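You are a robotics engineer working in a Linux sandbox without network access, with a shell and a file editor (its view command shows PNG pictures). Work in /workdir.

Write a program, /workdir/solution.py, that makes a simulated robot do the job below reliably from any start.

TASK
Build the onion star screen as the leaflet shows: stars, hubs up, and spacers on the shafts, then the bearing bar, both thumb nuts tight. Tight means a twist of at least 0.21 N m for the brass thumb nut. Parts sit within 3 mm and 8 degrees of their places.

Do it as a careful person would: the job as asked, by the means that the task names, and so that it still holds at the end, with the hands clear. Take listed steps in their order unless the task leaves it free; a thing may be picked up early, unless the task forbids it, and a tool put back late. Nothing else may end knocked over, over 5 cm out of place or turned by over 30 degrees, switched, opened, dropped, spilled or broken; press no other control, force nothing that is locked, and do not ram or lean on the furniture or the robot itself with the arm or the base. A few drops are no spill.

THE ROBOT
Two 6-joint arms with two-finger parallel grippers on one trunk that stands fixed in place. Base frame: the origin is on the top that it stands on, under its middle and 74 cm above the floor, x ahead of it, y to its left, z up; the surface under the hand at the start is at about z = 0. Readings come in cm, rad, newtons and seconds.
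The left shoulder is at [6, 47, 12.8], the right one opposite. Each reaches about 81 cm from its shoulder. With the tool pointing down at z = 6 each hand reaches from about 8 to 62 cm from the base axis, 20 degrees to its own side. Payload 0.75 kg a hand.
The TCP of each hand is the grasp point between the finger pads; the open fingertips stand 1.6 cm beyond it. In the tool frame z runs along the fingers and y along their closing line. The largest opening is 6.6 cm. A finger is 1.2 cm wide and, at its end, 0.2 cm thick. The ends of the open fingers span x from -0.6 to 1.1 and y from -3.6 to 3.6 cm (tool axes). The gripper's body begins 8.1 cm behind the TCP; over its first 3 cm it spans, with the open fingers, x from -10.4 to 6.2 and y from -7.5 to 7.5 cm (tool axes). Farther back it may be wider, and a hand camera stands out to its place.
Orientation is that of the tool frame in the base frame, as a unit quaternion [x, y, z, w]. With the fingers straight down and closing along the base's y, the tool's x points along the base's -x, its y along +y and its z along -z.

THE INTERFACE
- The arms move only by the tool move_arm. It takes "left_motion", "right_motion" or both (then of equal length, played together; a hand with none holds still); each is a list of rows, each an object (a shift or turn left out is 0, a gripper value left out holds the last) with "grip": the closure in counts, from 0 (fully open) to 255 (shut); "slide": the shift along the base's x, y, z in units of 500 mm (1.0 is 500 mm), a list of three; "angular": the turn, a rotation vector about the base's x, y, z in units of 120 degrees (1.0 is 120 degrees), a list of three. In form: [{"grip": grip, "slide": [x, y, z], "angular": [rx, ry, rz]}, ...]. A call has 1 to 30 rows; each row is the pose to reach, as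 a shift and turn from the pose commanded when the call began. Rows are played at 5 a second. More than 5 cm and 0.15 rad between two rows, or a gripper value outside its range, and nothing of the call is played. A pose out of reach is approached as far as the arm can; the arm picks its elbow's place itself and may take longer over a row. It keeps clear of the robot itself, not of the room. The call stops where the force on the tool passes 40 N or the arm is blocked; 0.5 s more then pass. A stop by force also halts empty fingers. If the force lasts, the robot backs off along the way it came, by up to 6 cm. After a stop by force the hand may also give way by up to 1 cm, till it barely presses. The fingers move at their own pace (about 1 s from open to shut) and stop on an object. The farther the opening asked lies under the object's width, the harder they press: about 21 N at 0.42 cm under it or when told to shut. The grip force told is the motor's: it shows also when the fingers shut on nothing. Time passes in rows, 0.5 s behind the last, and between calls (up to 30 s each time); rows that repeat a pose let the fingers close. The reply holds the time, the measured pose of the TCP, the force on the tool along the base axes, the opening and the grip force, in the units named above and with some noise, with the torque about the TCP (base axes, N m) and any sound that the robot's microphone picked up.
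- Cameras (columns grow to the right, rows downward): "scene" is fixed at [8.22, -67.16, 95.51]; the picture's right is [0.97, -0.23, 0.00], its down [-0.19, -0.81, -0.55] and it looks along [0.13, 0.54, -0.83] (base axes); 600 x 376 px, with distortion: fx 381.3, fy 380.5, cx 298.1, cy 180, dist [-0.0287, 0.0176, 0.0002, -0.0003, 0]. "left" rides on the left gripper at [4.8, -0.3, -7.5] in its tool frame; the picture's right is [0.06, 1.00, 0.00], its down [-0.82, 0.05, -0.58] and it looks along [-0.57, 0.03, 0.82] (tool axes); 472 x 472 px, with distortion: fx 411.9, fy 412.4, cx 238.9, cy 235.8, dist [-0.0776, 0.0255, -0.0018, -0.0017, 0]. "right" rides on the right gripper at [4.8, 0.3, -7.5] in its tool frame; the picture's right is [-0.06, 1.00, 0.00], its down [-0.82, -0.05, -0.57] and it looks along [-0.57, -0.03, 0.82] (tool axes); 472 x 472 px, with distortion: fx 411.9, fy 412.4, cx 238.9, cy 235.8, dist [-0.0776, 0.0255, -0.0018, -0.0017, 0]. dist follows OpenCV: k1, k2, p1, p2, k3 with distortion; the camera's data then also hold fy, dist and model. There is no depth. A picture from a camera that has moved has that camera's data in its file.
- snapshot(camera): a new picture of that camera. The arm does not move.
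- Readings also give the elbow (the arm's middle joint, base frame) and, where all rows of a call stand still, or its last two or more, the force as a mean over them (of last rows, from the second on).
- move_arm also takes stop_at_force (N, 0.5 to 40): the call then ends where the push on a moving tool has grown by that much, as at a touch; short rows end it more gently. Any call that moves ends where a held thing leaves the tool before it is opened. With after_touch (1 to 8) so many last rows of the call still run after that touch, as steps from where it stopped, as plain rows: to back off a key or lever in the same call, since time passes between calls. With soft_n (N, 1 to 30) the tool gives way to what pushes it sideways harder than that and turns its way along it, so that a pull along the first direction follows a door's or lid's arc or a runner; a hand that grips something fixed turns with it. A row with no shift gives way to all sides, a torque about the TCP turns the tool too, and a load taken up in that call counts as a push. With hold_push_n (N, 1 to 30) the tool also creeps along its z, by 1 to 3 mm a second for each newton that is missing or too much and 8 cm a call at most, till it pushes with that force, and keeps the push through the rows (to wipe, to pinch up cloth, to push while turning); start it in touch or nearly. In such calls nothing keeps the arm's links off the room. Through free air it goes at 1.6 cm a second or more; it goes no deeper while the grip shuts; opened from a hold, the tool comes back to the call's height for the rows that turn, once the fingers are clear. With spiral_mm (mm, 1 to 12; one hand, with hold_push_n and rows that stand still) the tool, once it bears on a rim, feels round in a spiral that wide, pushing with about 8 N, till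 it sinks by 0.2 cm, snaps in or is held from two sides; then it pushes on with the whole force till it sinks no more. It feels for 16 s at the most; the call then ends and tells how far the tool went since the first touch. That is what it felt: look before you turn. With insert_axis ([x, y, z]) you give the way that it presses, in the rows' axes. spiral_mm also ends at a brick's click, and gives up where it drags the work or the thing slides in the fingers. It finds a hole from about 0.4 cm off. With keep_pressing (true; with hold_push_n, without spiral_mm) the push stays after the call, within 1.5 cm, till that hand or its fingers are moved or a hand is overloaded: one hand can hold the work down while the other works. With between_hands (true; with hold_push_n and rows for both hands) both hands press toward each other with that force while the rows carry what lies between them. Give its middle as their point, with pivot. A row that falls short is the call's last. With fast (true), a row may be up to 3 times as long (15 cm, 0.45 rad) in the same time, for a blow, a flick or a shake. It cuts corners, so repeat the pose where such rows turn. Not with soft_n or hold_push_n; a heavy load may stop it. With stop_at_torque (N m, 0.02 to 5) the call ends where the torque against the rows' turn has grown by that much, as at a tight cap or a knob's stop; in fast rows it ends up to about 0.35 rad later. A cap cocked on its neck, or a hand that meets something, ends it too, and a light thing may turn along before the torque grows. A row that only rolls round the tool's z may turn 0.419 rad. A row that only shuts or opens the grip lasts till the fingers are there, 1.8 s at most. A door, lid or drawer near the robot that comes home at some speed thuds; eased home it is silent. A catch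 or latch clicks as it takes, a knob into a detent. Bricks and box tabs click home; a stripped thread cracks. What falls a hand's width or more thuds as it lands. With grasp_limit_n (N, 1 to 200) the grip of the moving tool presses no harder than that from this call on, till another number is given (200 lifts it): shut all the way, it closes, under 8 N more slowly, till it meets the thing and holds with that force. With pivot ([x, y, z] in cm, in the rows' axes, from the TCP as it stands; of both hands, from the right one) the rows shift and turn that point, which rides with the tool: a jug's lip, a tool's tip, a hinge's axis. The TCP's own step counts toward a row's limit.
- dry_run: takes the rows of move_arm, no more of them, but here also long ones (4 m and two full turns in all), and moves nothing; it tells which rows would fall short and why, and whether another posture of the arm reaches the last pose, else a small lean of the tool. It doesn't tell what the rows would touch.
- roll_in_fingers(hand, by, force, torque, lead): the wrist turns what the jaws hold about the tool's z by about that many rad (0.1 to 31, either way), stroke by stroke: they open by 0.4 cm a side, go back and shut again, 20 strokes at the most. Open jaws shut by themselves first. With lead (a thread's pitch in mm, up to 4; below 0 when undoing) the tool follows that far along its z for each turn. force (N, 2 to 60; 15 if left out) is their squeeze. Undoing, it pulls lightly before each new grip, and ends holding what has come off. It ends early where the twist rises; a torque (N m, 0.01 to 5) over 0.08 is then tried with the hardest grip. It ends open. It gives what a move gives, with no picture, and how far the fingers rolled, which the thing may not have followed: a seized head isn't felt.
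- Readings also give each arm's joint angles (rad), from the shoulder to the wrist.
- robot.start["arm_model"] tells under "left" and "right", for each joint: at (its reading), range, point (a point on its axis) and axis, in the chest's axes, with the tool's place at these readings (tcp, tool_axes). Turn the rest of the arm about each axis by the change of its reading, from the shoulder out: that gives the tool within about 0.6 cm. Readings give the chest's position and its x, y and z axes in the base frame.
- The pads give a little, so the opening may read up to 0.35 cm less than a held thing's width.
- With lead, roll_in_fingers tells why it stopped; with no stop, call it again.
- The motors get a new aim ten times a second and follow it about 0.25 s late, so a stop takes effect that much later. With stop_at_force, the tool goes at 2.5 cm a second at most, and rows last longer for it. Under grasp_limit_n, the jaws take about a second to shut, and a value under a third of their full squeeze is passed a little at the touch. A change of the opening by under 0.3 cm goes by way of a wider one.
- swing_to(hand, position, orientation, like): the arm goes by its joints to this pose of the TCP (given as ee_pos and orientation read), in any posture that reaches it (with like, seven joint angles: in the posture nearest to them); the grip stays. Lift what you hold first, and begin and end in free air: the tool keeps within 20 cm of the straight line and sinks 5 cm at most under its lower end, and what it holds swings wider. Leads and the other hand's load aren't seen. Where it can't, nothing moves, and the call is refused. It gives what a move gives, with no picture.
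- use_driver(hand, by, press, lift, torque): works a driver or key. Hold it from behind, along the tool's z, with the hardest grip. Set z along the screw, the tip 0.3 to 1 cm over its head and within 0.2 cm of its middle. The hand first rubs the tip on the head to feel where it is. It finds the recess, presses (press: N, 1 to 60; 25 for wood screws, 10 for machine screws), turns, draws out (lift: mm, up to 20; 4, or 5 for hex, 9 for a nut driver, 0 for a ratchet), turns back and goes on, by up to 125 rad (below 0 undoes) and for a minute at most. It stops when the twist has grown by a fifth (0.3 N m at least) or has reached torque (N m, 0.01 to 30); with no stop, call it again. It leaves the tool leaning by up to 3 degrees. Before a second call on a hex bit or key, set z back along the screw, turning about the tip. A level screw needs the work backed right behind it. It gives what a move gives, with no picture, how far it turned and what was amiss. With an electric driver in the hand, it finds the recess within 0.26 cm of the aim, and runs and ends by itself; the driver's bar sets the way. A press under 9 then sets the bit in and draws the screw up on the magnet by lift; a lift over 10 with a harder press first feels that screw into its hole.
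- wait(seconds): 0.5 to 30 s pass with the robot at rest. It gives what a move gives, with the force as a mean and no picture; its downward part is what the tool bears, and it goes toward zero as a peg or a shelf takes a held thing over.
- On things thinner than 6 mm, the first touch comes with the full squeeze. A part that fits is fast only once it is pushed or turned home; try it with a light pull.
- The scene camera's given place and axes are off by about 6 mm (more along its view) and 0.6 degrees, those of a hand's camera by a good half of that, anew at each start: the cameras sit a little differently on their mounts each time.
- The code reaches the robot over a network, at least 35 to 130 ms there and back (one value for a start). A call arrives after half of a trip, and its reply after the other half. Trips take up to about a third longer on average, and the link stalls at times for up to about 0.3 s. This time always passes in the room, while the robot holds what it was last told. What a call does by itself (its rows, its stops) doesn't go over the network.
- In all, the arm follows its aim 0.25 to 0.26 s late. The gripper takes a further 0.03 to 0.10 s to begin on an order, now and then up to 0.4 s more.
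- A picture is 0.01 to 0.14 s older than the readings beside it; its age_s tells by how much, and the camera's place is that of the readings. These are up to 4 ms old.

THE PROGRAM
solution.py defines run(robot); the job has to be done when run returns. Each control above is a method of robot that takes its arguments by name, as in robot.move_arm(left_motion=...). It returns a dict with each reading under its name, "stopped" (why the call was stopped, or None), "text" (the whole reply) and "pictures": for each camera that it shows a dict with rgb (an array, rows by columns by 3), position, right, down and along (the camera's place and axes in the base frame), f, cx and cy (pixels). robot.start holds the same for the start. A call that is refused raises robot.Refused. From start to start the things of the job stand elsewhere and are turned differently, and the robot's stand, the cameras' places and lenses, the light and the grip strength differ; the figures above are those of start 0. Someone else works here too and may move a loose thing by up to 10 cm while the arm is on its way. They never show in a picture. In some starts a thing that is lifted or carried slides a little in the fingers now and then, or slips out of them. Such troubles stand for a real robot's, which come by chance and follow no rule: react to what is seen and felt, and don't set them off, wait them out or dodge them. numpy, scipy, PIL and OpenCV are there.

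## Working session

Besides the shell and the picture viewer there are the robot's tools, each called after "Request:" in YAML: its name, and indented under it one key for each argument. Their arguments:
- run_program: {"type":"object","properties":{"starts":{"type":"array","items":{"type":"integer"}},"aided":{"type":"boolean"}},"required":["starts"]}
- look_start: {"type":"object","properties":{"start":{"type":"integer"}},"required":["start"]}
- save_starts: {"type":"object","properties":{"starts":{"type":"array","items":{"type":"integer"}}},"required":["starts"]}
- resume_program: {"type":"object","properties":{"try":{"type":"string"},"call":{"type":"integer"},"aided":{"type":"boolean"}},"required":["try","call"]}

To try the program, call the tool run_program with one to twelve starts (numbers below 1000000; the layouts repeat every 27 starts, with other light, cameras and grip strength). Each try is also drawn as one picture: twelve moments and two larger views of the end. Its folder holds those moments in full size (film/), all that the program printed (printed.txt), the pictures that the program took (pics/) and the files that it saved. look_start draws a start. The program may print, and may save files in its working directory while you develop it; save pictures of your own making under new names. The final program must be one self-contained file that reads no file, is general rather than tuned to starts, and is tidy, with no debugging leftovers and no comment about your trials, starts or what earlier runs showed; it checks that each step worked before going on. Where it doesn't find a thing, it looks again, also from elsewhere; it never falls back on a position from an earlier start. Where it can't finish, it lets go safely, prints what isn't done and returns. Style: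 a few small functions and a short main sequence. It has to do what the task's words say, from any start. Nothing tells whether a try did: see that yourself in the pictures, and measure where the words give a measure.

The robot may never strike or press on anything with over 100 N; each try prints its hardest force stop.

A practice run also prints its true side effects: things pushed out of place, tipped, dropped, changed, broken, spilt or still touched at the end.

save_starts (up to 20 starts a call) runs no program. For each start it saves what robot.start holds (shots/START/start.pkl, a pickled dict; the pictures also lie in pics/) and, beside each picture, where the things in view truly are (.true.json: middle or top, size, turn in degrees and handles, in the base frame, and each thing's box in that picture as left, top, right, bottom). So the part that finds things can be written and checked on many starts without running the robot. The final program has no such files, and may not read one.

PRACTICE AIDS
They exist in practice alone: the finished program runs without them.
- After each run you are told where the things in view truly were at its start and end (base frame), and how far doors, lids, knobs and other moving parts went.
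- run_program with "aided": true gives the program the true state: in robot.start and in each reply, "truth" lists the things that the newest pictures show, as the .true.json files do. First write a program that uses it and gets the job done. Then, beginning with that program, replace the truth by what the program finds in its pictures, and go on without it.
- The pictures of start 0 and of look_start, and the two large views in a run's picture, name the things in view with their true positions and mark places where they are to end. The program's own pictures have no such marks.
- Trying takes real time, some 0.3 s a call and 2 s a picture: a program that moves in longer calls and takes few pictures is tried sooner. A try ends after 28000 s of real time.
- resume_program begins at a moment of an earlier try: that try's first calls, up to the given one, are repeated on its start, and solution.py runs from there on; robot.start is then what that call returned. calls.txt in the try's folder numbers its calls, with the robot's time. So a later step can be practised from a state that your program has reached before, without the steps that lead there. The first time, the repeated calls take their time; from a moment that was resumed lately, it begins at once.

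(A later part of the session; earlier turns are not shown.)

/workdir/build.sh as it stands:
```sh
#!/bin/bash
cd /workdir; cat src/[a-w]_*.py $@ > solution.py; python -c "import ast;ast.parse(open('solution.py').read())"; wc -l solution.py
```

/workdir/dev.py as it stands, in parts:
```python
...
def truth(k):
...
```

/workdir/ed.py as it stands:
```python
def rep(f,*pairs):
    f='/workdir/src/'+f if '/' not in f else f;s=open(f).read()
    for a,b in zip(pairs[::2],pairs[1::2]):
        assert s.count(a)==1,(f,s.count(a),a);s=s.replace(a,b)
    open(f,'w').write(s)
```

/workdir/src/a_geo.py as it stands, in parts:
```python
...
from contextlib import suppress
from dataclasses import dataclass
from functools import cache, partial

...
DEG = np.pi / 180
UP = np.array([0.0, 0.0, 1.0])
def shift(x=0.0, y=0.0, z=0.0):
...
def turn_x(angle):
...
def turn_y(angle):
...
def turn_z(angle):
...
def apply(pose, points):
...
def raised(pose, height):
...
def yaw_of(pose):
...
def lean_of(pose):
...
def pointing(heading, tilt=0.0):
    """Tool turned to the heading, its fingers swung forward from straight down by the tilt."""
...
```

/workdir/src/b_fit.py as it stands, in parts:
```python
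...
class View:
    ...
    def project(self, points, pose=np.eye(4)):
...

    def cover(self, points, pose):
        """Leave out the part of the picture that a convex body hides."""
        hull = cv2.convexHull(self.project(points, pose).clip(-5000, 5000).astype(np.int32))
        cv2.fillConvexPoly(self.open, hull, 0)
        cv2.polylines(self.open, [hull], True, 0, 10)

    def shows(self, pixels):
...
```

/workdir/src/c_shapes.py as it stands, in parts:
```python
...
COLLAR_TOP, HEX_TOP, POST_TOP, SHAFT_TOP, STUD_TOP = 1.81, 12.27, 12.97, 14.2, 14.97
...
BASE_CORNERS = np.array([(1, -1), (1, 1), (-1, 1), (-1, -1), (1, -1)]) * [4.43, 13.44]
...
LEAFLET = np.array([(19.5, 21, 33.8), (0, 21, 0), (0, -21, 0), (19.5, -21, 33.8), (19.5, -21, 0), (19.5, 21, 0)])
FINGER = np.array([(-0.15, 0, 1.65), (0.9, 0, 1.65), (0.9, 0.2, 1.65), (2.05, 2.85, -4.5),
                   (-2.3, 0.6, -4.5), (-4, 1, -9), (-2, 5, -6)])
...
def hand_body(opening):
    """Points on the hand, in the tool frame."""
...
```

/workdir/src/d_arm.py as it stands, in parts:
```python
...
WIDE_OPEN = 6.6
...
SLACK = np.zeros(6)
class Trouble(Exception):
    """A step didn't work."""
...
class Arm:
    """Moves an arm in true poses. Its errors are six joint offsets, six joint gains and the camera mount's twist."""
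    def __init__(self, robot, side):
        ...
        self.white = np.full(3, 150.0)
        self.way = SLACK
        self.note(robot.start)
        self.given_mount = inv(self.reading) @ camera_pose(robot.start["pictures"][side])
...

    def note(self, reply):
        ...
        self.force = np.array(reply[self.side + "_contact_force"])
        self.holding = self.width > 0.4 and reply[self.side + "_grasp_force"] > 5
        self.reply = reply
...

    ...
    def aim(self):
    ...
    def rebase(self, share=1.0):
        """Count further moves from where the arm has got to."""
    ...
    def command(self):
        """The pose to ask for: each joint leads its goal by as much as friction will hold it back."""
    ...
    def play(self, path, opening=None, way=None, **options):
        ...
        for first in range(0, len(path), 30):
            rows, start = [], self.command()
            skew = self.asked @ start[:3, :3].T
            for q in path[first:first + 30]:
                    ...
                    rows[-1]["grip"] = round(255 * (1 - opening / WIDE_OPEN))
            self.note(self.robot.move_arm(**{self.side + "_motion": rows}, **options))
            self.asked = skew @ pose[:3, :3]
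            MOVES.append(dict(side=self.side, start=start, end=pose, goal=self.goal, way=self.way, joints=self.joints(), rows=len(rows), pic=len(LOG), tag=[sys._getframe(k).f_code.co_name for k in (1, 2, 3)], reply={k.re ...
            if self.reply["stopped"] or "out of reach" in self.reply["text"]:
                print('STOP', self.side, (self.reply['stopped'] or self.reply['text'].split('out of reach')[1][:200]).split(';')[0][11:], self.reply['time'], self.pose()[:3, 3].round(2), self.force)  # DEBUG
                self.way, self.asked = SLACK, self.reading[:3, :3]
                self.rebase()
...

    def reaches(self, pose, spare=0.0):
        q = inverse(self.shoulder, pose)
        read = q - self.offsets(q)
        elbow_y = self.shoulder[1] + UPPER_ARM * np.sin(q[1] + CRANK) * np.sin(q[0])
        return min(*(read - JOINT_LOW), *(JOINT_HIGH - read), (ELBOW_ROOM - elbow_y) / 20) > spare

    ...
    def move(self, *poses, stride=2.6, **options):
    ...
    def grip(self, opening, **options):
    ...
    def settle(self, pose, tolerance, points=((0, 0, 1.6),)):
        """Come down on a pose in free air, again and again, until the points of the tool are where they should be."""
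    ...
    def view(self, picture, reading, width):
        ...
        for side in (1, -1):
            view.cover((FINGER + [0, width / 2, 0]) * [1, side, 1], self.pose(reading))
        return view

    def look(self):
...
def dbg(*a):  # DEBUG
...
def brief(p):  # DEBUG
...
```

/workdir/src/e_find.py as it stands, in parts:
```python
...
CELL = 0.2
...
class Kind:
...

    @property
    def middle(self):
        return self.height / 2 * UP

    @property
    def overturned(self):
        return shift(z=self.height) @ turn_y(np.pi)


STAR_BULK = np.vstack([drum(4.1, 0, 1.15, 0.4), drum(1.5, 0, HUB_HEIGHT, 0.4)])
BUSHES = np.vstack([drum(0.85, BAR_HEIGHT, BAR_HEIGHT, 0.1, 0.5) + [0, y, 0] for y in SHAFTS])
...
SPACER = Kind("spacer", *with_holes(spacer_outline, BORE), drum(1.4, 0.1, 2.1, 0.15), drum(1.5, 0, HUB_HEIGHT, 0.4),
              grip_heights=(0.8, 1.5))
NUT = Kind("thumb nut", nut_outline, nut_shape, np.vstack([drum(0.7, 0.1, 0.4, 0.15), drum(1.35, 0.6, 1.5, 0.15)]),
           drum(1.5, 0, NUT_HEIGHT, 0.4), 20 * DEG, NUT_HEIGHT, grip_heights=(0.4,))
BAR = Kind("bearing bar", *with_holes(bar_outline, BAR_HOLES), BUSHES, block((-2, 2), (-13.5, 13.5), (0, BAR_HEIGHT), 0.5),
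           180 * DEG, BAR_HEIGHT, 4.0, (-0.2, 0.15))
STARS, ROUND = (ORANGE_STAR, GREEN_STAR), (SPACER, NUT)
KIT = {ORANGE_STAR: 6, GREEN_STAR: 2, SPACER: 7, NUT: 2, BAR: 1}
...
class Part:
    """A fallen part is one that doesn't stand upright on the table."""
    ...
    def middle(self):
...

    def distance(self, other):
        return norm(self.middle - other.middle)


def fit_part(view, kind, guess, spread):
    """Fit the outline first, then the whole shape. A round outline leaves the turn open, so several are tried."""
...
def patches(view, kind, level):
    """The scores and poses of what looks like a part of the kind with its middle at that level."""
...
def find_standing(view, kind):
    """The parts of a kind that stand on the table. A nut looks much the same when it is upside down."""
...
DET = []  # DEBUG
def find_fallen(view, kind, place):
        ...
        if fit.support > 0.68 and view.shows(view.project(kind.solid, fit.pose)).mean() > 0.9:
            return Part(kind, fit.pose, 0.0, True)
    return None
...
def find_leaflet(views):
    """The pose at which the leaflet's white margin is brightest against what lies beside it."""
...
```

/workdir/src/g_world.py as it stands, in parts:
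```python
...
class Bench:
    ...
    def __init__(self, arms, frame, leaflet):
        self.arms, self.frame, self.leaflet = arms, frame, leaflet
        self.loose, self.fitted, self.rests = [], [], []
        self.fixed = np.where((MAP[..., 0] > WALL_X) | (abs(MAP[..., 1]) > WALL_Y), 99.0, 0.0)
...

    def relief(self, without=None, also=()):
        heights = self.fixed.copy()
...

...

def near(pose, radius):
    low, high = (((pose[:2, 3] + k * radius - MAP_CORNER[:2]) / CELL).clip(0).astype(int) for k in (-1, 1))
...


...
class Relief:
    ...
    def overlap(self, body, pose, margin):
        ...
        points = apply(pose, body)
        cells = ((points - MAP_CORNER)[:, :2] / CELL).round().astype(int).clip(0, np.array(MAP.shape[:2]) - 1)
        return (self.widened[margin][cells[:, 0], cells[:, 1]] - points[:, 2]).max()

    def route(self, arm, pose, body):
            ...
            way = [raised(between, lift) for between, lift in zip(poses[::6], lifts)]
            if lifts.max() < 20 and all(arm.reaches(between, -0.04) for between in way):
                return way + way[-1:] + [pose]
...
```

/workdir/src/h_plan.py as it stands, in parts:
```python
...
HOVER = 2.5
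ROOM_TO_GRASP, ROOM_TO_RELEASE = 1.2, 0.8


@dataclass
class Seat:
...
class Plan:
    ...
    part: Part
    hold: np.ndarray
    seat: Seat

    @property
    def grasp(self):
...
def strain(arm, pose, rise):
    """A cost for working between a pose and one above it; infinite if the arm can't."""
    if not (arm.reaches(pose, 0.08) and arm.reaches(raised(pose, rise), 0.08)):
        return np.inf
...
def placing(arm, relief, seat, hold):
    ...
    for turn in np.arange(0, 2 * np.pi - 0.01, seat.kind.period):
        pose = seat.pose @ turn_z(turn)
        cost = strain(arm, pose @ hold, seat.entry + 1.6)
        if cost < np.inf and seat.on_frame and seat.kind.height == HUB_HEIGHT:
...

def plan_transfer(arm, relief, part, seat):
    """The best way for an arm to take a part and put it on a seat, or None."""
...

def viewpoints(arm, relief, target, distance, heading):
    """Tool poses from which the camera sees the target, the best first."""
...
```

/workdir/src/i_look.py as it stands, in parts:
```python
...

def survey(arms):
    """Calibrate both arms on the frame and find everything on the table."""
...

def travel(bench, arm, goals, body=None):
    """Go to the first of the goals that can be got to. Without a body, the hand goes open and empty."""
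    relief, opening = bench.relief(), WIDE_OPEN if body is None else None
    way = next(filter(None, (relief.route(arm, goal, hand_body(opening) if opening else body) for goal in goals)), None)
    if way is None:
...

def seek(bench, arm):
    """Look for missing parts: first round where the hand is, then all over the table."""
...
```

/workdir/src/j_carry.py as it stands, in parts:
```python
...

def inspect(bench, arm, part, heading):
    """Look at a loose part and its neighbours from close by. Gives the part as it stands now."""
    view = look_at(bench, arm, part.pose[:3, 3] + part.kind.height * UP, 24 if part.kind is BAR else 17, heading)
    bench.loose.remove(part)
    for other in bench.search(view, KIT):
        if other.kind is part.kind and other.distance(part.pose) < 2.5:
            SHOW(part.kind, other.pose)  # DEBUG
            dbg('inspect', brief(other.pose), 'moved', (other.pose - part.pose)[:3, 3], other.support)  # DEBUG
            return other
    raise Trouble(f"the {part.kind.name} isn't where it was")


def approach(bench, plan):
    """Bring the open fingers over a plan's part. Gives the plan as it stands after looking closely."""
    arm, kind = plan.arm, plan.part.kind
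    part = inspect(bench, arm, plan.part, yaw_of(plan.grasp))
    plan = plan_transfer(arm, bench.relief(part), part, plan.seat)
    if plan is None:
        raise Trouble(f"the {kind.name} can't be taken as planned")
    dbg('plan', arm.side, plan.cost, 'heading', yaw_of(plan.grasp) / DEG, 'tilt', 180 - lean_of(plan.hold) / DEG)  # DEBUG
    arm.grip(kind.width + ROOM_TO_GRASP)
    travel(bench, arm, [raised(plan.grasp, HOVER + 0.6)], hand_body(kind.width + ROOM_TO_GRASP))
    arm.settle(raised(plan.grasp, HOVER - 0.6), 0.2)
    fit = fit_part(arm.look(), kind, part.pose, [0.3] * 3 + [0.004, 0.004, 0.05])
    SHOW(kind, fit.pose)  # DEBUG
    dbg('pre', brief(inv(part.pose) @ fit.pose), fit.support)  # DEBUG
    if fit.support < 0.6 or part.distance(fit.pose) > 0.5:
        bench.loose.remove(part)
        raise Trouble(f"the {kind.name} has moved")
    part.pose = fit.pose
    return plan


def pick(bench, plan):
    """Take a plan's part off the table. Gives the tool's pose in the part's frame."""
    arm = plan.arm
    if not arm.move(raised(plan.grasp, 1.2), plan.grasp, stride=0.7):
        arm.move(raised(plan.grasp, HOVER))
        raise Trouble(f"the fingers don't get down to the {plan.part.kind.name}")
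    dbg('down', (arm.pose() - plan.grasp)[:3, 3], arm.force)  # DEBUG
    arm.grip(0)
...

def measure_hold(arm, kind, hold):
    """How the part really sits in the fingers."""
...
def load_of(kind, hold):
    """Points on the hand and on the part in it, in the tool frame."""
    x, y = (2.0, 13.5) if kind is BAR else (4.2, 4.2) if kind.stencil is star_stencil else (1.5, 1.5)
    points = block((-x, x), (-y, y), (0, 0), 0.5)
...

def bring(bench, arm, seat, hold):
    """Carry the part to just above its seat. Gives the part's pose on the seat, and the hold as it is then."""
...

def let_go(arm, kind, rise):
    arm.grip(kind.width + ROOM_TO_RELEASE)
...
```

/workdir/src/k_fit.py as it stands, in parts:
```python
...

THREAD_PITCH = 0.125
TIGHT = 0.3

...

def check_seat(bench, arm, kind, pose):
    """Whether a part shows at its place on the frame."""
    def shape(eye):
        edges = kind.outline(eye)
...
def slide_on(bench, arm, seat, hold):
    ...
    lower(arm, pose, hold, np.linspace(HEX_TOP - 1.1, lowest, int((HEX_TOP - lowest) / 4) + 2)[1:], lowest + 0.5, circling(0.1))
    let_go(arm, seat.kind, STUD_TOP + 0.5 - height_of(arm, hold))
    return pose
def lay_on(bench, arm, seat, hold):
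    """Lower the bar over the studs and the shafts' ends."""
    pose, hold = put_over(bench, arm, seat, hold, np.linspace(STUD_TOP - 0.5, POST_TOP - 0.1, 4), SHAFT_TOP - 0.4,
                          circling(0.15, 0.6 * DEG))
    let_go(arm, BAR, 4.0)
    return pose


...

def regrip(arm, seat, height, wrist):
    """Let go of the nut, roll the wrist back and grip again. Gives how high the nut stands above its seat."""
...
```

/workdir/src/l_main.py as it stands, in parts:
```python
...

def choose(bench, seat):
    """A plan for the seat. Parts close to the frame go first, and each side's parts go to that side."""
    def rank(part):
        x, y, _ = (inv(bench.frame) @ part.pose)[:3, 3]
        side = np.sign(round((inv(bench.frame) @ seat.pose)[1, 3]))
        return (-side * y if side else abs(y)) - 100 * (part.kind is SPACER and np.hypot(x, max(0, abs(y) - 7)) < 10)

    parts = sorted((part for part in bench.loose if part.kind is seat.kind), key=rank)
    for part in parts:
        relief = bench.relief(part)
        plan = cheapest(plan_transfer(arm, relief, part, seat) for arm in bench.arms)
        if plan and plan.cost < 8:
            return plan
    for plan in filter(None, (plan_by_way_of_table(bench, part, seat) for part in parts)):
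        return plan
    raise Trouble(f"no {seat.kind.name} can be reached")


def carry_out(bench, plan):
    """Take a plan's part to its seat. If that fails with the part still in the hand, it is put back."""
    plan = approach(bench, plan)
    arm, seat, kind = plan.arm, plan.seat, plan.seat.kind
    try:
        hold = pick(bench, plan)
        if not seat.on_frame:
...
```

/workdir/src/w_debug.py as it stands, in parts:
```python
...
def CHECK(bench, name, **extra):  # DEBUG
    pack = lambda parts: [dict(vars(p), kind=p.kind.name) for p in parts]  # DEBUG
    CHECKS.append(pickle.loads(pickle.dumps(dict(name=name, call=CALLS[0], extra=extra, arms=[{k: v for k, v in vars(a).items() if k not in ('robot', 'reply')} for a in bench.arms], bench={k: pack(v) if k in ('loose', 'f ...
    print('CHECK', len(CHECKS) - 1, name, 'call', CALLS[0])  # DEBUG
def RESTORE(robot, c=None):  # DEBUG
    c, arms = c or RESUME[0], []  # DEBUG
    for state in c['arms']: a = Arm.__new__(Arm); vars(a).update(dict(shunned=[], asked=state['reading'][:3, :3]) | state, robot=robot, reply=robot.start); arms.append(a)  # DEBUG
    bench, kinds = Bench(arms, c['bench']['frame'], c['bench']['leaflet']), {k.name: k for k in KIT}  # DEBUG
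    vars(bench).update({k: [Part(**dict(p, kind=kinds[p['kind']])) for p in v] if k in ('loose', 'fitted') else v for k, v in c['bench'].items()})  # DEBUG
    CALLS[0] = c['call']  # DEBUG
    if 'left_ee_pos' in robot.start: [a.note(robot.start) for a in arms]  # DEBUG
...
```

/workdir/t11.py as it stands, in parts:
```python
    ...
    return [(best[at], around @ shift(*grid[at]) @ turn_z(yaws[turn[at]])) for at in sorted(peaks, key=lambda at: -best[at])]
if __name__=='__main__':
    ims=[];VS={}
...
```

```bash
cd /workdir && cat > /tmp/e3.py <<'EOF'
from ed import rep
def between(f,a,b,new):
    f='/workdir/src/'+f;s=open(f).read();i=s.index(a);j=s.index(b,i) if b else len(s);open(f,'w').write(s[:i]+new+s[j:])
rep('d_arm.py','''        self.way = SLACK
        self.note(robot.start)''','''        self.way, self.holding, self.parted_at = SLACK, False, None
        self.note(robot.start)''',
'''        self.holding = self.width > 0.4 and''','''        self.parted_at = self.reading if self.holding else self.parted_at
        self.holding = self.width > 0.25 and''',
'''            rows, start = [], self.command()
''','''            rows, start, before = [], self.command(), (self.goal, self.way)
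''',
'''            self.note(self.robot.move_arm(**{self.side + "_motion": rows}, **options))
''','''            try:
                self.note(self.robot.move_arm(**{self.side + "_motion": rows}, **options))
            except self.robot.Refused as refusal:
                self.goal, self.way = before
                raise Trouble(f"a move was refused ({refusal})") from refusal
''',
'''    def reaches(self, pose, spare=0.0):
''','''    def leeway(self, pose):
        """How far the joints are from their limits at a pose; below 0 where it is out of reach."""
''',''' / 20) > spare''',''' / 20)''')

rep('g_world.py','self.loose, self.fitted, self.rests = [], [], []','self.loose, self.fitted, self.bar_rest, self.busy = [], [], None, arms[0]')
between('g_world.py','    def relief(','def near(','''    def relief(self, without=None):
        heights = self.fixed.copy()
        for y in () if self.bar_rest is None else (-8.5, 8.5):
            raise_box(heights, self.bar_rest @ shift(y=y), (3.3, 0.7), 0.0)
        for part in self.loose + self.fitted:
            if part is not without:
                points = apply(part.resting, part.kind.bulk)
                np.maximum.at(heights, cells_of(points), points[:, 2])
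        return Relief(heights)

    def known(self, kind):
        return [part for part in self.loose + self.fitted if part.kind is kind]

    def missing(self):
        return [kind for kind in KIT if len(self.known(kind)) < KIT[kind]]

    def search_standing(self, view, kind):
        """Take in the parts that stand on the table. Where there is one too many, it has been moved there."""
        seen = [part for part in find_standing(view.without(LEAFLET, self.leaflet), kind)
                if (abs(apply(inv(self.frame), part.middle)[:2]) > BASE_CORNERS[1]).any()]
        for part in seen:
            others = [other for other in self.loose if other.kind is kind]
            former = [other for other in others if other.distance(part) < 2.5]
            if not former and kind not in self.missing():
                former = [other for other in others if other.distance(part) < 12 and min(map(other.distance, seen)) > 2.5]
            if (former or kind in self.missing()) and all(part.support > 0.8 * other.support for other in former):
                self.loose = [other for other in self.loose if other not in former] + [part]

    def search_fallen(self, view, kind):
        """Take in a part that lies any way up on the table, on other parts or on the frame."""
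        relief, eye, known = self.relief(), view.camera[:3, 3], self.known(kind)
        found = sorted((patch for level in (1.3, 4, 7, 10, 13.3) for patch in patches(view, kind, level)), key=lambda patch: -patch[0])
        places = [spot[:3, 3] for _, spot in found if -3 < relief.overlap([(0, 0, 0)], spot, MARGINS[0]) < STUD_TOP]
        places = [place for place in places
                  if all(norm(np.cross(place - eye, other.middle - eye)) > 1.2 * norm(place - eye) for other in known)]
        for part in filter(None, (find_fallen(view, kind, place) for place in places[:4])):
            supported = relief.overlap(kind.bulk, part.pose, MARGINS[1]) > -1.2 and (part.resting - part.pose)[2, 3] < 1.2
            if supported and all(other.distance(part) > 1.8 for other in known):
                self.loose.append(part)
                break

    def search(self, view):
        for kind in KIT:
            self.search_standing(view, kind)
        for kind in self.missing():
            self.search_fallen(view, kind)


def cells_of(points):
    return tuple(((points - MAP_CORNER)[:, :2] / CELL).round().astype(int).clip(0, np.array(MAP.shape[:2]) - 1).T)


''')
rep('g_world.py','''        cells = ((points - MAP_CORNER)[:, :2] / CELL).round().astype(int).clip(0, np.array(MAP.shape[:2]) - 1)
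        return (self.widened[margin][cells[:, 0], cells[:, 1]] - points[:, 2]).max()''','''        return (self.widened[margin][cells_of(points)] - points[:, 2]).max()''',
'''            if lifts.max() < 20 and all(arm.reaches(between, -0.04) for between in way):''',
'''            if lifts.max() < 20 and min(map(arm.leeway, way)) > min(0.0, arm.leeway(poses[0])) - 0.04:''')
rep('b_fit.py','''    def cover(self, points, pose):
        """Leave out the part of the picture that a convex body hides."""
        hull = cv2.convexHull(self.project(points, pose).clip(-5000, 5000).astype(np.int32))
        cv2.fillConvexPoly(self.open, hull, 0)
        cv2.polylines(self.open, [hull], True, 0, 10)
''','''    def without(self, points, pose):
        """This view less the part of the picture that a convex body hides."""
        view, hull = copy(self), cv2.convexHull(self.project(points, pose).clip(-5000, 5000).astype(np.int32))
        view.open = cv2.polylines(cv2.fillConvexPoly(self.open.copy(), hull, 0), [hull], True, 0, 10)
        return view
''')
rep('d_arm.py','view.cover((FINGER','view = view.without((FINGER')
rep('a_geo.py','from dataclasses','from copy import copy\nfrom dataclasses')
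rep('e_find.py','''    def distance(self, other):''','''    @property
    def upright(self):
        return lean_of(self.pose) < 25 * DEG

    @property
    def resting(self):
        """The pose, raised as far as the part seems to be sunk into the table."""
        return raised(self.pose, max(0.0, -apply(self.pose, self.kind.bulk)[:, 2].min()))

    def distance(self, other):''',
'''            return Part(kind, fit.pose, 0.0, True)''','''            return Part(kind, fit.pose @ kind.overturned if kind is SPACER and fit.pose[2, 2] < 0 else fit.pose, 0.0, True)''')

rep('h_plan.py','''    hold: np.ndarray
    seat: Seat
''','''    hold: np.ndarray
    width: float
    seat: Seat
''','''    if not (arm.reaches(pose, 0.08) and arm.reaches(raised(pose, rise), 0.08)):''','''    if arm.leeway(pose) < 0.08 or arm.leeway(raised(pose, rise)) < 0.08:''',
'''        pose = seat.pose @ turn_z(turn)
''','''        pose = shift(*seat.pose[:3, 3]) @ turn_z(turn) @ shift(*-seat.pose[:3, 3]) @ seat.pose
''','''ROOM_TO_GRASP, ROOM_TO_RELEASE = 1.2, 0.8
''','''ROOM_TO_GRASP, ROOM_TO_RELEASE = 1.2, 0.8
ARM_MIDDLE, ARM_WIDTH = shift(2.66, -0.81, 0.55) @ turn_z(200 * DEG), 0.8
RELEASE_LEANS = {SPACER: (0, 180, 15, 165, 30, 150), NUT: (0, 15, 30, 45, 56, 90, 180)}
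''')
between('h_plan.py','def plan_transfer(','def viewpoints(','''def best_of(plans, part, relief):
    """The cheapest of the plans for a part, with the costs of taking and placing it added. None if none can be done."""
    best, limit, resting = None, np.inf, part.resting
    for plan in sorted(plans, key=lambda plan: plan.cost):
        grasp = resting @ plan.hold
        plan.cost += (grasp[2, 1] / 0.2) ** 2 if abs(grasp[2, 1]) < 0.45 and grasp[2, 2] < -0.3 else np.inf
        if plan.cost < limit:
            plan.cost += strain(plan.arm, grasp, HOVER + 2)
        if plan.cost < limit:
            plan.cost += crowding(relief, hand_body(plan.width + ROOM_TO_GRASP), grasp)
        if plan.cost < limit:
            plan.cost += placing(plan.arm, relief, plan.seat, plan.hold)[0]
        if plan.cost < limit:
            best, limit = plan, plan.cost
    return best


def plan_transfer(arms, relief, part, seat):
    """The best way to take an upright part and put it on a seat, or None."""
    kind, plans = part.kind, []
    headings = (-90, 90) if kind is BAR else range(0, 360, 10)
    tilts = (0,) if kind is NUT and seat.on_frame else (15, 20, 25, 8, 32, 0, 40, -10, 50, -20)
    for height, tilt, heading in itertools.product(kind.grip_heights, tilts, headings):
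        cost = ((tilt - tilts[0]) / 15) ** 2 + 2 * (height - kind.grip_heights[0])
        plans += [Plan(cost, arm, part, hold_of(heading * DEG, tilt * DEG, height), kind.width, seat) for arm in arms]
    return best_of(plans, part, relief)


def free_places(bench, part):
    """Seats on the table with room all round for a part, the roomiest first."""
    taken = bench.relief(part).widened[MARGINS[-1]] > 0
    room = ndimage.distance_transform_edt(~taken)[::10, ::10] * CELL - part.kind.bulk[:, 0].max()
    places = []
    for cell in sorted(zip(*np.nonzero(room > 1.2)), key=lambda cell: -room[cell]):
        x, y, _ = MAP[::10, ::10][cell]
        if 10 < x < 48 and abs(y) < 36 and all(norm(other[:2, 3] - (x, y)) > 6 for other in places):
            places.append(shift(x, y))
    if part.kind is BAR:
        places = [] if bench.bar_rest is None else [bench.bar_rest]
    return [Seat(part.kind, place, 1.5, False) for place in places]


def plan_by_way_of_table(bench, part, seat):
    """A plan that puts the part down at a place from which one of the arms can fit it well, or None."""
    relief, plans = bench.relief(part), []
    for place in free_places(bench, part):
        first = plan_transfer(bench.arms, relief, part, place)
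        second = first and plan_transfer(bench.arms, relief, Part(part.kind, place.pose), seat)
        if second:
            first.cost += 2 * second.cost
            plans.append(first)
            if second.cost < 3.5:
                break
    return min(plans, key=lambda plan: plan.cost, default=None)


def pinches(kind):
    """Where a fallen part can be pinched (closing along y), its width there, and the leans that it may be let go at,
    each with a cost. From a small lean it topples upright; the dearest ones only get it out into the open."""
    leans = [(0.8 * rank + 6 * (lean >= 90 and kind is not SPACER), lean)
             for rank, lean in enumerate(RELEASE_LEANS.get(kind, (0, 15, 30, 45, 55, 65, 180)))]
    if kind in STARS:
        return [(turn_z(k * kind.period) @ ARM_MIDDLE, ARM_WIDTH, leans) for k in range(6)]
    across = [shift(z=1.05) @ turn_z(heading * DEG) for heading in range(0, 360, 10) if kind in ROUND]
    endwise = [shift(*kind.middle) @ turn_z(heading * DEG) @ turn_x(90 * DEG) for heading in (0, 120, 240) if kind in ROUND]
    return [(site, kind.width, leans) for site in across] + [(site, kind.height, [(10, 60), (10, 140)]) for site in endwise]


def plan_righting(bench, arms, part):
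    """The best way to take a part that lies on its side or upside down and turn it upright, or None."""
    places, plans = free_places(bench, part)[:4], []
    for site, width, leans in pinches(part.kind):
        for cost, lean in leans if abs((part.pose @ site)[2, 1]) < 0.45 else ():
            tipped = turn_y(lean * DEG) @ inv(site)
            tipped = raised(tipped, 0.2 - apply(tipped, part.kind.bulk)[:, 2].min())
            seats = [replace(place, pose=place.pose @ tipped) for place in places]
            for tilt, wrist in itertools.product(range(max(20, lean - 60), min(180, lean + 85) + 1, 5), (0, np.pi)):
                hold = site @ pointing(0, tilt * DEG) @ shift(z=0.5) @ turn_z(wrist) @ inv(FINGERTIPS)
                slant = (1 + (part.pose @ hold)[2, 2]) ** 2 + (1 + (tipped @ hold)[2, 2]) ** 2
                plans += [Plan(cost + 2 * slant, arm, part, hold, width, seat) for arm in arms for seat in seats]
    return best_of(plans, part, bench.relief(part))


''')
rep('a_geo.py','import dataclass\n','import dataclass, replace\n')

between('i_look.py','def survey(','def travel(','''def survey(arms, offset):
    """Calibrate both arms on the frame and find everything on the table. None if the frame isn't found."""
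    for arm in arms:
        arm.move(parking(arm), opening=WIDE_OPEN)
    shots, overviews = [], []
    for arm in arms:
        for number, pose in enumerate(round_of(arm)):
            arm.rebase()
            arm.move(offset @ pose)
            (shots if number < len(CALIBRATION_EYES) else overviews).append((arm, arm.look()))
        arm.move(parking(arm))
    frame = calibrate(arms, shots)
    for arm in arms:
        arm.rebase()
    if frame is None:
        return None
    views = [arm.view(view.picture, view.reading, view.width) for arm, view in overviews + shots]
    bench = Bench(arms, frame, find_leaflet([view for view in views[:len(overviews)] if 33 < view.camera[0, 3] < 41]))
    for view, kind in itertools.product([view for view in views if view.camera[2, 2] < -0.75], KIT):
        bench.search_standing(view, kind)
    for bar in bench.known(BAR):
        bench.bar_rest = bar.pose
    dbg('leaflet', brief(bench.leaflet), 'found', [sum(p.kind is k for p in bench.loose) for k in KIT], 'fallen', sum(p.fallen for p in bench.loose))  # DEBUG
    return bench


''')
rep('i_look.py','''    relief, opening = bench.relief(), WIDE_OPEN if body is None else None
''','''    relief, opening, bench.busy = bench.relief(), WIDE_OPEN if body is None else None, arm
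''')
between('i_look.py','def seek(',None,'''def seek(bench):
    """Look for missing parts: first round where the hand last held one, then all over the table."""
    arm = bench.busy
    last = arm.pose() if arm.parted_at is None else arm.parted_at
    looks = [(arm, viewpoints(arm, bench.relief(), last[:3, 3] * [1, 1, 0], 32, yaw_of(last) + turn * DEG)[:5]) for turn in (0, 80, -80)]
    looks += [(other, [pose]) for other in sorted(bench.arms, key=lambda other: other is not arm) for pose in round_of(other)]
    for other, goals in looks:
        if bench.missing():
            with suppress(Trouble):
                park(bench, but=other)
                travel(bench, other, goals)
                was = [p.middle for p in bench.loose] + [UP * 99]  # DEBUG
                bench.search(other.look())
                found = [p for p in bench.loose if norm(p.middle - was, axis=1).min() > 1.5]  # DEBUG
                for p in found: SHOW(p.kind, p.pose)  # DEBUG
                dbg('seek', other.side, [(p.middle.round(1).tolist(), round(lean_of(p.pose) / DEG), p.fallen) for p in found], 'missing', len(bench.missing()))  # DEBUG
''')

between('j_carry.py','def inspect(','def measure_hold(','''def inspect(bench, arm, part, heading):
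    """Look at a loose part and its neighbours from close by. Gives the part as it is now."""
    view = look_at(bench, arm, part.middle + part.kind.middle, 24 if part.kind is BAR else 17, heading)
    bench.loose.remove(part)
    bench.search(view)
    for other in bench.loose:
        if other.kind is part.kind and other.distance(part) < 2.5 and other.upright == part.upright:
            SHOW(part.kind, other.pose)  # DEBUG
            dbg('inspect', brief(other.pose), 'moved', other.middle - part.middle, other.support)  # DEBUG
            return other
    arm.parted_at = part.pose
    raise Trouble(f"the {part.kind.name} isn't as it was")


def approach(bench, plan):
    """Bring the open fingers over a plan's part. Gives the plan as it stands after looking closely."""
    arm, kind = plan.arm, plan.part.kind
    part = inspect(bench, arm, plan.part, yaw_of(plan.grasp))
    plan = plan_transfer([arm], bench.relief(part), part, plan.seat) if part.upright else plan_righting(bench, [arm], part)
    if plan is None:
        raise Trouble(f"the {kind.name} can't be taken as planned")
    dbg('plan', arm.side, plan.cost, 'heading', yaw_of(plan.grasp) / DEG, 'tilt', 180 - lean_of(plan.grasp) / DEG, 'to lean', lean_of(plan.seat.pose) / DEG)  # DEBUG
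    arm.grip(plan.width + ROOM_TO_GRASP)
    travel(bench, arm, [raised(plan.grasp, HOVER + 0.6)], hand_body(plan.width + ROOM_TO_GRASP))
    arm.settle(raised(plan.grasp, HOVER - 0.6), 0.2)
    fit = fit_part(arm.look(), kind, part.pose, [0.3] * 3 + [0.05 if part.fallen else 0.004] * 2 + [0.05])
    moved = apply(fit.pose, kind.middle) - part.middle
    SHOW(kind, fit.pose)  # DEBUG
    dbg('pre', brief(inv(part.pose) @ fit.pose), fit.support)  # DEBUG
    if fit.support > 0.6 and norm(moved[:2]) < 0.6:
        part.pose = shift(*moved) @ part.pose
    elif not part.fallen:
        raise Trouble(f"the {kind.name} has moved")
    return plan


def pick(bench, plan):
    """Take a plan's part. Gives the tool's pose in the part's frame as the fingers shut."""
    arm, name = plan.arm, plan.part.kind.name
    if not arm.move(raised(plan.grasp, 1.2), plan.grasp, stride=0.7):
        arm.move(raised(plan.grasp, HOVER))
        raise Trouble(f"the fingers don't get down to the {name}")
    dbg('down', (arm.pose() - plan.grasp)[:3, 3], arm.force)  # DEBUG
    arm.grip(0)
    hold = inv(plan.part.pose) @ arm.pose()
    bench.loose.remove(plan.part)
    arm.move(raised(plan.grasp, HOVER + 0.5), stride=1.0)
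    if not arm.holding:
        raise Trouble(f"the {name} isn't in the fingers")
    return hold


''')
between('j_carry.py','    x, y = (2.0, 13.5) if kind','def bring(','''    return np.vstack([hand_body(kind.width), apply(inv(hold), kind.bulk)])


''')
between('j_carry.py','def let_go(',None,'''def let_go(arm, width, rise):
    arm.grip(width + ROOM_TO_RELEASE)
    arm.move(raised(arm.aim(), rise), stride=2.0)


def set_down(bench, plan, pose):
    """Put the held part down at a pose, and look how it has come to rest."""
    arm, release = plan.arm, pose @ plan.hold
    travel(bench, arm, [raised(release, HOVER)], load_of(plan.part.kind, plan.hold))
    arm.settle(raised(release, 1.3), 0.25)
    arm.move(release, stride=0.4, stop_at_force=8)
    if plan.part.fallen: arm.look(); SHOW(plan.part.kind, pose); dbg('release', (arm.pose() - release)[:3, 3], arm.width)  # DEBUG
    let_go(arm, plan.width, HOVER + 0.5)
    seek(bench)
''')
rep('k_fit.py','let_go(arm, seat.kind, ','let_go(arm, seat.kind.width, ','let_go(arm, BAR, ','let_go(arm, BAR.width, ')
between('k_fit.py','def regrip(',None,'''def start_on(bench, arm, seat, hold):
    """Set a nut on its stud and give it a first turn."""
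    put_over(bench, arm, seat, hold, [STUD_TOP - 0.3, STUD_TOP - 0.6], STUD_TOP - 0.22, circling(0.15))
    arm.move(raised(arm.aim(), -0.1))
    roll(arm, 2.5 - arm.goal[5], 0.14, way=arm.way, stop_at_torque=0.15)
    dbg('start', height_of(arm, hold), arm.force)  # DEBUG
    let_go(arm, NUT.width, HOVER)


def sight_nut(arm, seat, heights):
    """The pose of the nut on a stud, looked for at some heights above its seat, or None."""
    view = arm.look()
    fits = [fit_part(view, NUT, raised(seat.pose, height), [0.15, 0.15, 0.3, 0.02, 0.02, 0.3]) for height in heights]
    fit = max(fits, key=lambda fit: fit.support)
    SHOW(NUT, fit.pose)  # DEBUG
    dbg('nut', brief(inv(seat.pose) @ fit.pose), fit.support)  # DEBUG
    return fit.pose if fit.support > 0.55 and norm((fit.pose - seat.pose)[:2, 3]) < 0.5 else None


def stroke(arm, seat, height, wrist, angle, torque):
    """Grip the nut anew, with the wrist rolled back, and turn it by up to the angle.
    Gives how high the nut stood above its seat, and whether the twist rose to the torque."""
    arm.grip(NUT.width + 1.6, way=SLACK)
    roll(arm, wrist - arm.goal[5], 0.4, fast=True)
    pose = sight_nut(arm, seat, [height])
    if pose is None:
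        raise Trouble("the thumb nut doesn't show on its stud")
    arm.settle(shift(*pose[:3, 3]) @ hold_of(yaw_of(arm.aim()), 0, 0.35), 0.15)
    arm.grip(0, way=SLACK)
    free = roll(arm, angle, 0.14 if angle > 1 else 0.06, stop_at_torque=torque)
    return pose[2, 3] - seat.pose[2, 3], not free and arm.holding and "torque" in (arm.reply["stopped"] or "")


def tighten(arm, seat, height):
    """Run a nut down its stud, then turn it until it has withstood the full torque twice running."""
    for _ in range(16):
        height, resists = stroke(arm, seat, height, -2.0, 4.0, 0.15)
        if resists and height < 0.25 or height < -0.1:
            break
    firm = 0
    for count in range(16):
        height, resists = stroke(arm, seat, height, arm.goal[5] - 0.05 if firm else 0.3 * (count % 3) - 0.5, 0.35, TIGHT)
        firm = firm + 1 if resists else 0
        if firm == 2 and height < 0.25:
            return
    raise Trouble("the thumb nut doesn't get tight")


def screw_down(bench, arm, seat):
    """Tighten the nut on a stud. False if there is none."""
    hold = hold_of(0, 0, 0.35)
    park(bench, but=arm)
    travel(bench, arm, [raised(placing(arm, bench.relief(), seat, hold)[1] @ hold, HOVER + 0.3)])
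    pose = sight_nut(arm, seat, (0.0, 0.7, 1.2))
    if pose is not None:
        try:
            tighten(arm, seat, pose[2, 3] - seat.pose[2, 3])
        finally:
            let_go(arm, NUT.width, HOVER + 0.3)
    return pose is not None
''')
rep('k_fit.py','''    let_go(arm, seat.kind.width, STUD_TOP + 0.5 - height_of(arm, hold))
    return pose
''','''    let_go(arm, seat.kind.width, STUD_TOP + 0.5 - height_of(arm, hold))
''','''    pose, hold = put_over(bench, arm, seat, hold, np.linspace(STUD_TOP - 0.5, POST_TOP - 0.1, 4), SHAFT_TOP - 0.4,
                          circling(0.15, 0.6 * DEG))
    let_go(arm, BAR.width, 4.0)
    return pose
''','''    put_over(bench, arm, seat, hold, np.linspace(STUD_TOP - 0.5, POST_TOP - 0.1, 4), SHAFT_TOP - 0.4, circling(0.15, 0.6 * DEG))
    let_go(arm, BAR.width, 3.4)
''','''THREAD_PITCH = 0.125
''','','''def check_seat(bench, arm, kind, pose):
    """Whether a part shows at its place on the frame."""
''','''def check_seat(bench, arm, seat):
    """Whether a part shows at its place on the frame."""
    kind, pose = seat.kind, seat.pose

''')
between('l_main.py','def choose(',None,'''def choose(bench, seat):
    """The next plan on the way to filling a seat. Fallen parts go first, then those close to the frame,
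    and each side's parts go to that side."""
    def rank(part):
        x, y, _ = apply(inv(bench.frame), part.middle)
        side = np.sign(round((inv(bench.frame) @ seat.pose)[1, 3]))
        return not part.fallen, part.kind is not SPACER or np.hypot(x, max(0, abs(y) - 7)) > 10, -side * y if side else abs(y)

    def plans():
        yield from (plan_righting(bench, bench.arms, part) for part in bench.loose if not part.upright)
        yield from (plan for plan in map(direct, parts) if plan and plan.cost < 8)
        yield from (plan_by_way_of_table(bench, part, seat) for part in parts)
        yield from map(direct, parts)

    def direct(part):
        plan = plan_transfer(bench.arms, bench.relief(part), part, seat)
        return plan

    parts = sorted((part for part in bench.loose if part.kind is seat.kind and part.upright), key=rank)
    for plan in filter(None, plans()):
        return plan
    bench.loose = [part for part in bench.loose if part.kind is not seat.kind]
    raise Trouble(f"no {seat.kind.name} can be reached")
''')
EOF
PYTHONPATH=. python /tmp/e3.py; cat >> ed.py <<'EOF'
def between(f,a,b,new):
    f='/workdir/src/'+f;s=open(f).read();i=s.index(a);j=s.index(b,i) if b else len(s);open(f,'w').write(s[:i]+new+s[j:])
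EOF
```

```text
(no output)
```

```bash
cd /workdir && cat > /tmp/e4.py <<'EOF'
from ed import *
between('l_main.py','def choose(',None,'''def plans_for(bench, seat):
    """Plans that lead toward filling a seat, the best first, with None for those that can't be made.
    Fallen parts go first, then spacers close to the frame; each side's parts go to that side."""
    def rank(part):
        x, y, _ = apply(inv(bench.frame), part.middle)
        side = np.sign(round((inv(bench.frame) @ seat.pose)[1, 3]))
        return part.kind is not SPACER or np.hypot(x, max(0, abs(y) - 7)) > 10, -side * y if side else abs(y)

    for part in bench.loose:
        if not part.upright:
            yield plan_righting(bench, bench.arms, part)
        elif part.fallen:
            for place in [seat] * (part.kind is seat.kind) + free_places(bench, part)[:5]:
                yield plan_transfer(bench.arms, bench.relief(part), part, place)
    parts, awkward = sorted((part for part in bench.loose if part.kind is seat.kind and part.upright), key=rank), []
    for plan in filter(None, (plan_transfer(bench.arms, bench.relief(part), part, seat) for part in parts)):
        yield plan if plan.cost < 8 else None
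        awkward.append(plan)
    yield from (plan_by_way_of_table(bench, part, seat) for part in parts)
    yield from awkward


def carry_out(bench, plan):
    """Take a plan's part to its seat. If that fails with the part still in the hand, it is put back."""
    plan = approach(bench, plan)
    arm, seat, kind = plan.arm, plan.seat, plan.seat.kind
    try:
        hold = pick(bench, plan)
        if seat.on_frame:
            {BAR: lay_on, NUT: start_on}.get(kind, slide_on)(bench, arm, seat, measure_hold(arm, kind, hold))
        else:
            set_down(bench, plan, placing(arm, bench.relief(), seat, plan.hold)[1])
    except Trouble:
        if arm.holding:
            arm.shunned.append(arm.pose())
            set_down(bench, plan, raised(plan.part.pose, 0.2))
        raise


def fill(bench, seat):
    """Get a part onto the seat, going on from whatever is seen after any trouble. False if that doesn't succeed."""
    plan, confirm = None, screw_down if seat.kind is NUT else check_seat
    for _ in range(14):
        try:
            CHECK(bench, seat.kind.name)  # DEBUG
            if seat.kind not in bench.missing():
                plan = next(filter(None, plans_for(bench, seat)), None)
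                if plan is None:
                    bench.loose = [part for part in bench.loose if part.kind is not seat.kind]
                    raise Trouble(f"no {seat.kind.name} can be reached")
                print('==', plan.part.kind.name, brief(inv(bench.frame) @ seat.pose)[1:3].round(1), 'from', plan.part.middle.round(1), round(lean_of(plan.part.pose) / DEG), '' if plan.seat.on_frame else 'VIA %s' % plan.seat.pose[:2, 3], 't', max(a.reply['time'] for a in bench.arms))  # DEBUG
                carry_out(bench, plan)
            elif plan and plan.seat is seat and confirm(bench, plan.arm, seat):
                bench.fitted.append(Part(seat.kind, seat.pose))
                return True
            else:
                seek(bench)
        except Trouble as trouble:
            print(f"Trying again: {trouble}.")
            bench.busy.shunned.append(bench.busy.pose())
    return False


def work(robot):
    if RESUME[0]: return build(RESTORE(robot))  # DEBUG
    arms = [Arm(robot, "left"), Arm(robot, "right")]
    bench = survey(arms, shift()) or survey(arms, shift(-2, 0, 3))
    if bench is None:
        print("Not done: the frame wasn't found, so nothing is built.")
    else:
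        build(bench)


def build(bench):
    seats = seats_of(bench.frame)
    seats = seats[len(bench.fitted):]  # DEBUG
    while seats and fill(bench, seats[0]):
        seats.pop(0)
    with suppress(Trouble):
        park(bench)
    if seats:
        print("Not done: still to be fitted are", ", ".join(seat.kind.name for seat in seats))
    else: print('ALL DONE')  # DEBUG
''')
rep('h_plan.py','''    """Seats on the table with room all round for a part, the roomiest first."""''','''    """Seats on the table with room all round for a part, roomy and near ones first."""''',
'''    places = []
    for cell in sorted(zip(*np.nonzero(room > 1.2)), key=lambda cell: -room[cell]):''','''    cost, places = 0.08 * norm(MAP[::10, ::10] - part.middle, axis=-1) - np.minimum(room, 7), []
    for cell in sorted(zip(*np.nonzero(room > 1.2)), key=lambda cell: cost[cell]):''','free_places(bench, part)[:4], []','free_places(bench, part)[:5], []')
rep('w_debug.py',"if k not in ('arms', 'fixed')","if k not in ('arms', 'fixed', 'busy')","dict(shunned=[], ","dict(shunned=[], parted_at=None, ",
"    CALLS[0] = c['call']","    if vars(bench).get('rests'): bench.bar_rest = vars(bench).pop('rests')[0] @ shift(0, 8.5, 1.4)  # DEBUG\n    CALLS[0] = c['call']")
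EOF
PYTHONPATH=. python /tmp/e4.py; ./build.sh
cat > t12.py <<'EOF'
# replay surveys offline
from dev import *
def replay(d):
    V=views(d);arms=list(V.arms.values());shots=[];over=[]
    for i in range(30):
        v=V[i];(shots if i%15<8 else over).append((v.arm,v))
    for a in arms: a.errors=np.zeros(18)
    F=calibrate(arms,shots)
    vs=[a.view(v.picture,v.reading,v.width) for a,v in over+shots]
    b=Bench(arms,F,find_leaflet([v for v in vs[:14] if 33<v.camera[0,3]<41]));DET.clear();t=time.time()
    for v,k in itertools.product([v for v in vs if v.camera[2,2]<-.75],KIT): b.search_standing(v,k)
    T=truth(int(d.split('_')[1]));C=np.array([t['centre'] for t in T])
    print(d,[len(b.known(k)) for k in KIT],'fallen',sum(p.fallen for p in b.loose),'worst',np.sort([norm(C-p.middle,axis=1).min() for p in b.loose])[-3:].round(2),'minsup %.2f'%min(p.support for p in b.loose),'nut flip-up',np.sort([x[4]-x[2] for x in DET if x[0]==NUT.name and max(x[2],x[4])>.65])[-3:].round(2),'%.0fs'%(time.time()-t))
    return b
if __name__=='__main__':
    for d in sys.argv[1:]: replay(d)
EOF
export OMP_NUM_THREADS=1; ls runs | tail -42 | tr '\n' ' '; (python t12.py 25_3 25_6 25_7 25_8 25_9 25_10 > /tmp/o1 &  python t12.py 25_14 25_22 27_13 27_15 27_16 > /tmp/o2; wait); cat /tmp/o1 /tmp/o2
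```

```text
1531 solution.py
008_start1 008_start12 008_start2 008_start24 008_start26 008_start4 008_start5 009_start0 010_start0 011_start0 012_start0 013_start0 014_start0 015_start0 016_start0 017_start0 018_start0 019_start0 020_start0 020_start1 020_start12 020_start5 021_start2 021_start24 021_start26 021_start4 022_start2 023_start4 024_start4 025_start10 025_start14 025_start22 025_start3 025_start6 025_start7 025_start8 025_start9 026_start8 027_start11 027_start13 027_start15 027_start16 cal [32.19 -5.97] -0.09 misses [1.9 2.6 2.8 3. ] 16
25_3 [6, 2, 7, 2, 1] fallen 0 worst [0.62 9.38 9.51] minsup 0.68 nut flip-up [-0.22 -0.21 -0.18] 16s
cal [32.88 -6.13] 0.29 misses [2.1 3.  3.  3.8] 16
25_6 [6, 2, 7, 2, 1] fallen 0 worst [ 1.21  8.39 11.42] minsup 0.69 nut flip-up [-0.18 -0.18 -0.09] 16s
cal [27.28  4.02] -0.17 misses [2.4 3.9 4.  4.2] 16
25_7 [6, 2, 7, 2, 1] fallen 0 worst [ 0.56 10.41 20.12] minsup 0.58 nut flip-up [-0.18 -0.15 -0.08] 19s
cal [32.34 -6.33] -0.39 misses [1.4 2.  2.1 3.4] 16
25_8 [6, 2, 7, 2, 1] fallen 0 worst [ 0.68  7.91 10.78] minsup 0.66 nut flip-up [-0.21 -0.2  -0.18] 17s
cal [32.61  3.46] -0.83 misses [2.1 3.4 3.5 4.5] 16
25_9 [6, 2, 7, 2, 1] fallen 0 worst [ 1.21  9.55 16.89] minsup 0.57 nut flip-up [-0.1  -0.09 -0.05] 17s
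cal [27.15  4.16] 1.19 misses [2.7 3.2 3.8 5.1] 16
25_10 [6, 2, 7, 2, 1] fallen 0 worst [1.17 7.03 8.94] minsup 0.67 nut flip-up [-0.16 -0.08  0.01] 17s
cal [32.82 -5.85] 0.39 misses [2.3 2.7 3.  3.2] 16
25_14 [6, 2, 7, 2, 1] fallen 0 worst [0.79 0.88 9.04] minsup 0.34 nut flip-up [-0.07 -0.05  0.  ] 19s
cal [26.93 -5.98] 0.7 misses [2.6 3.9 4.  4. ] 16
25_22 [6, 2, 7, 2, 1] fallen 0 worst [1.06 7.06 9.11] minsup 0.67 nut flip-up [-0.19 -0.12 -0.11] 19s
cal [33.17 -0.57] 0.51 misses [2.1 2.6 2.8 3.5] 16
27_13 [6, 2, 7, 2, 1] fallen 0 worst [1.27 6.33 8.  ] minsup 0.53 nut flip-up [-0.22 -0.22 -0.17] 18s
cal [31.87 -6.22] -0.12 misses [2.7 3.7 3.8 4.3] 16
27_15 [6, 2, 7, 2, 1] fallen 0 worst [ 1.08  8.09 20.14] minsup 0.58 nut flip-up [-0.16 -0.09  0.01] 19s
cal [32.27  4.1 ] -0.18 misses [2.1 3.4 4.  4.1] 16
27_16 [6, 2, 7, 2, 1] fallen 0 worst [0.78 7.06 8.02] minsup 0.51 nut flip-up [-0.15 -0.14 -0.05] 21s
```

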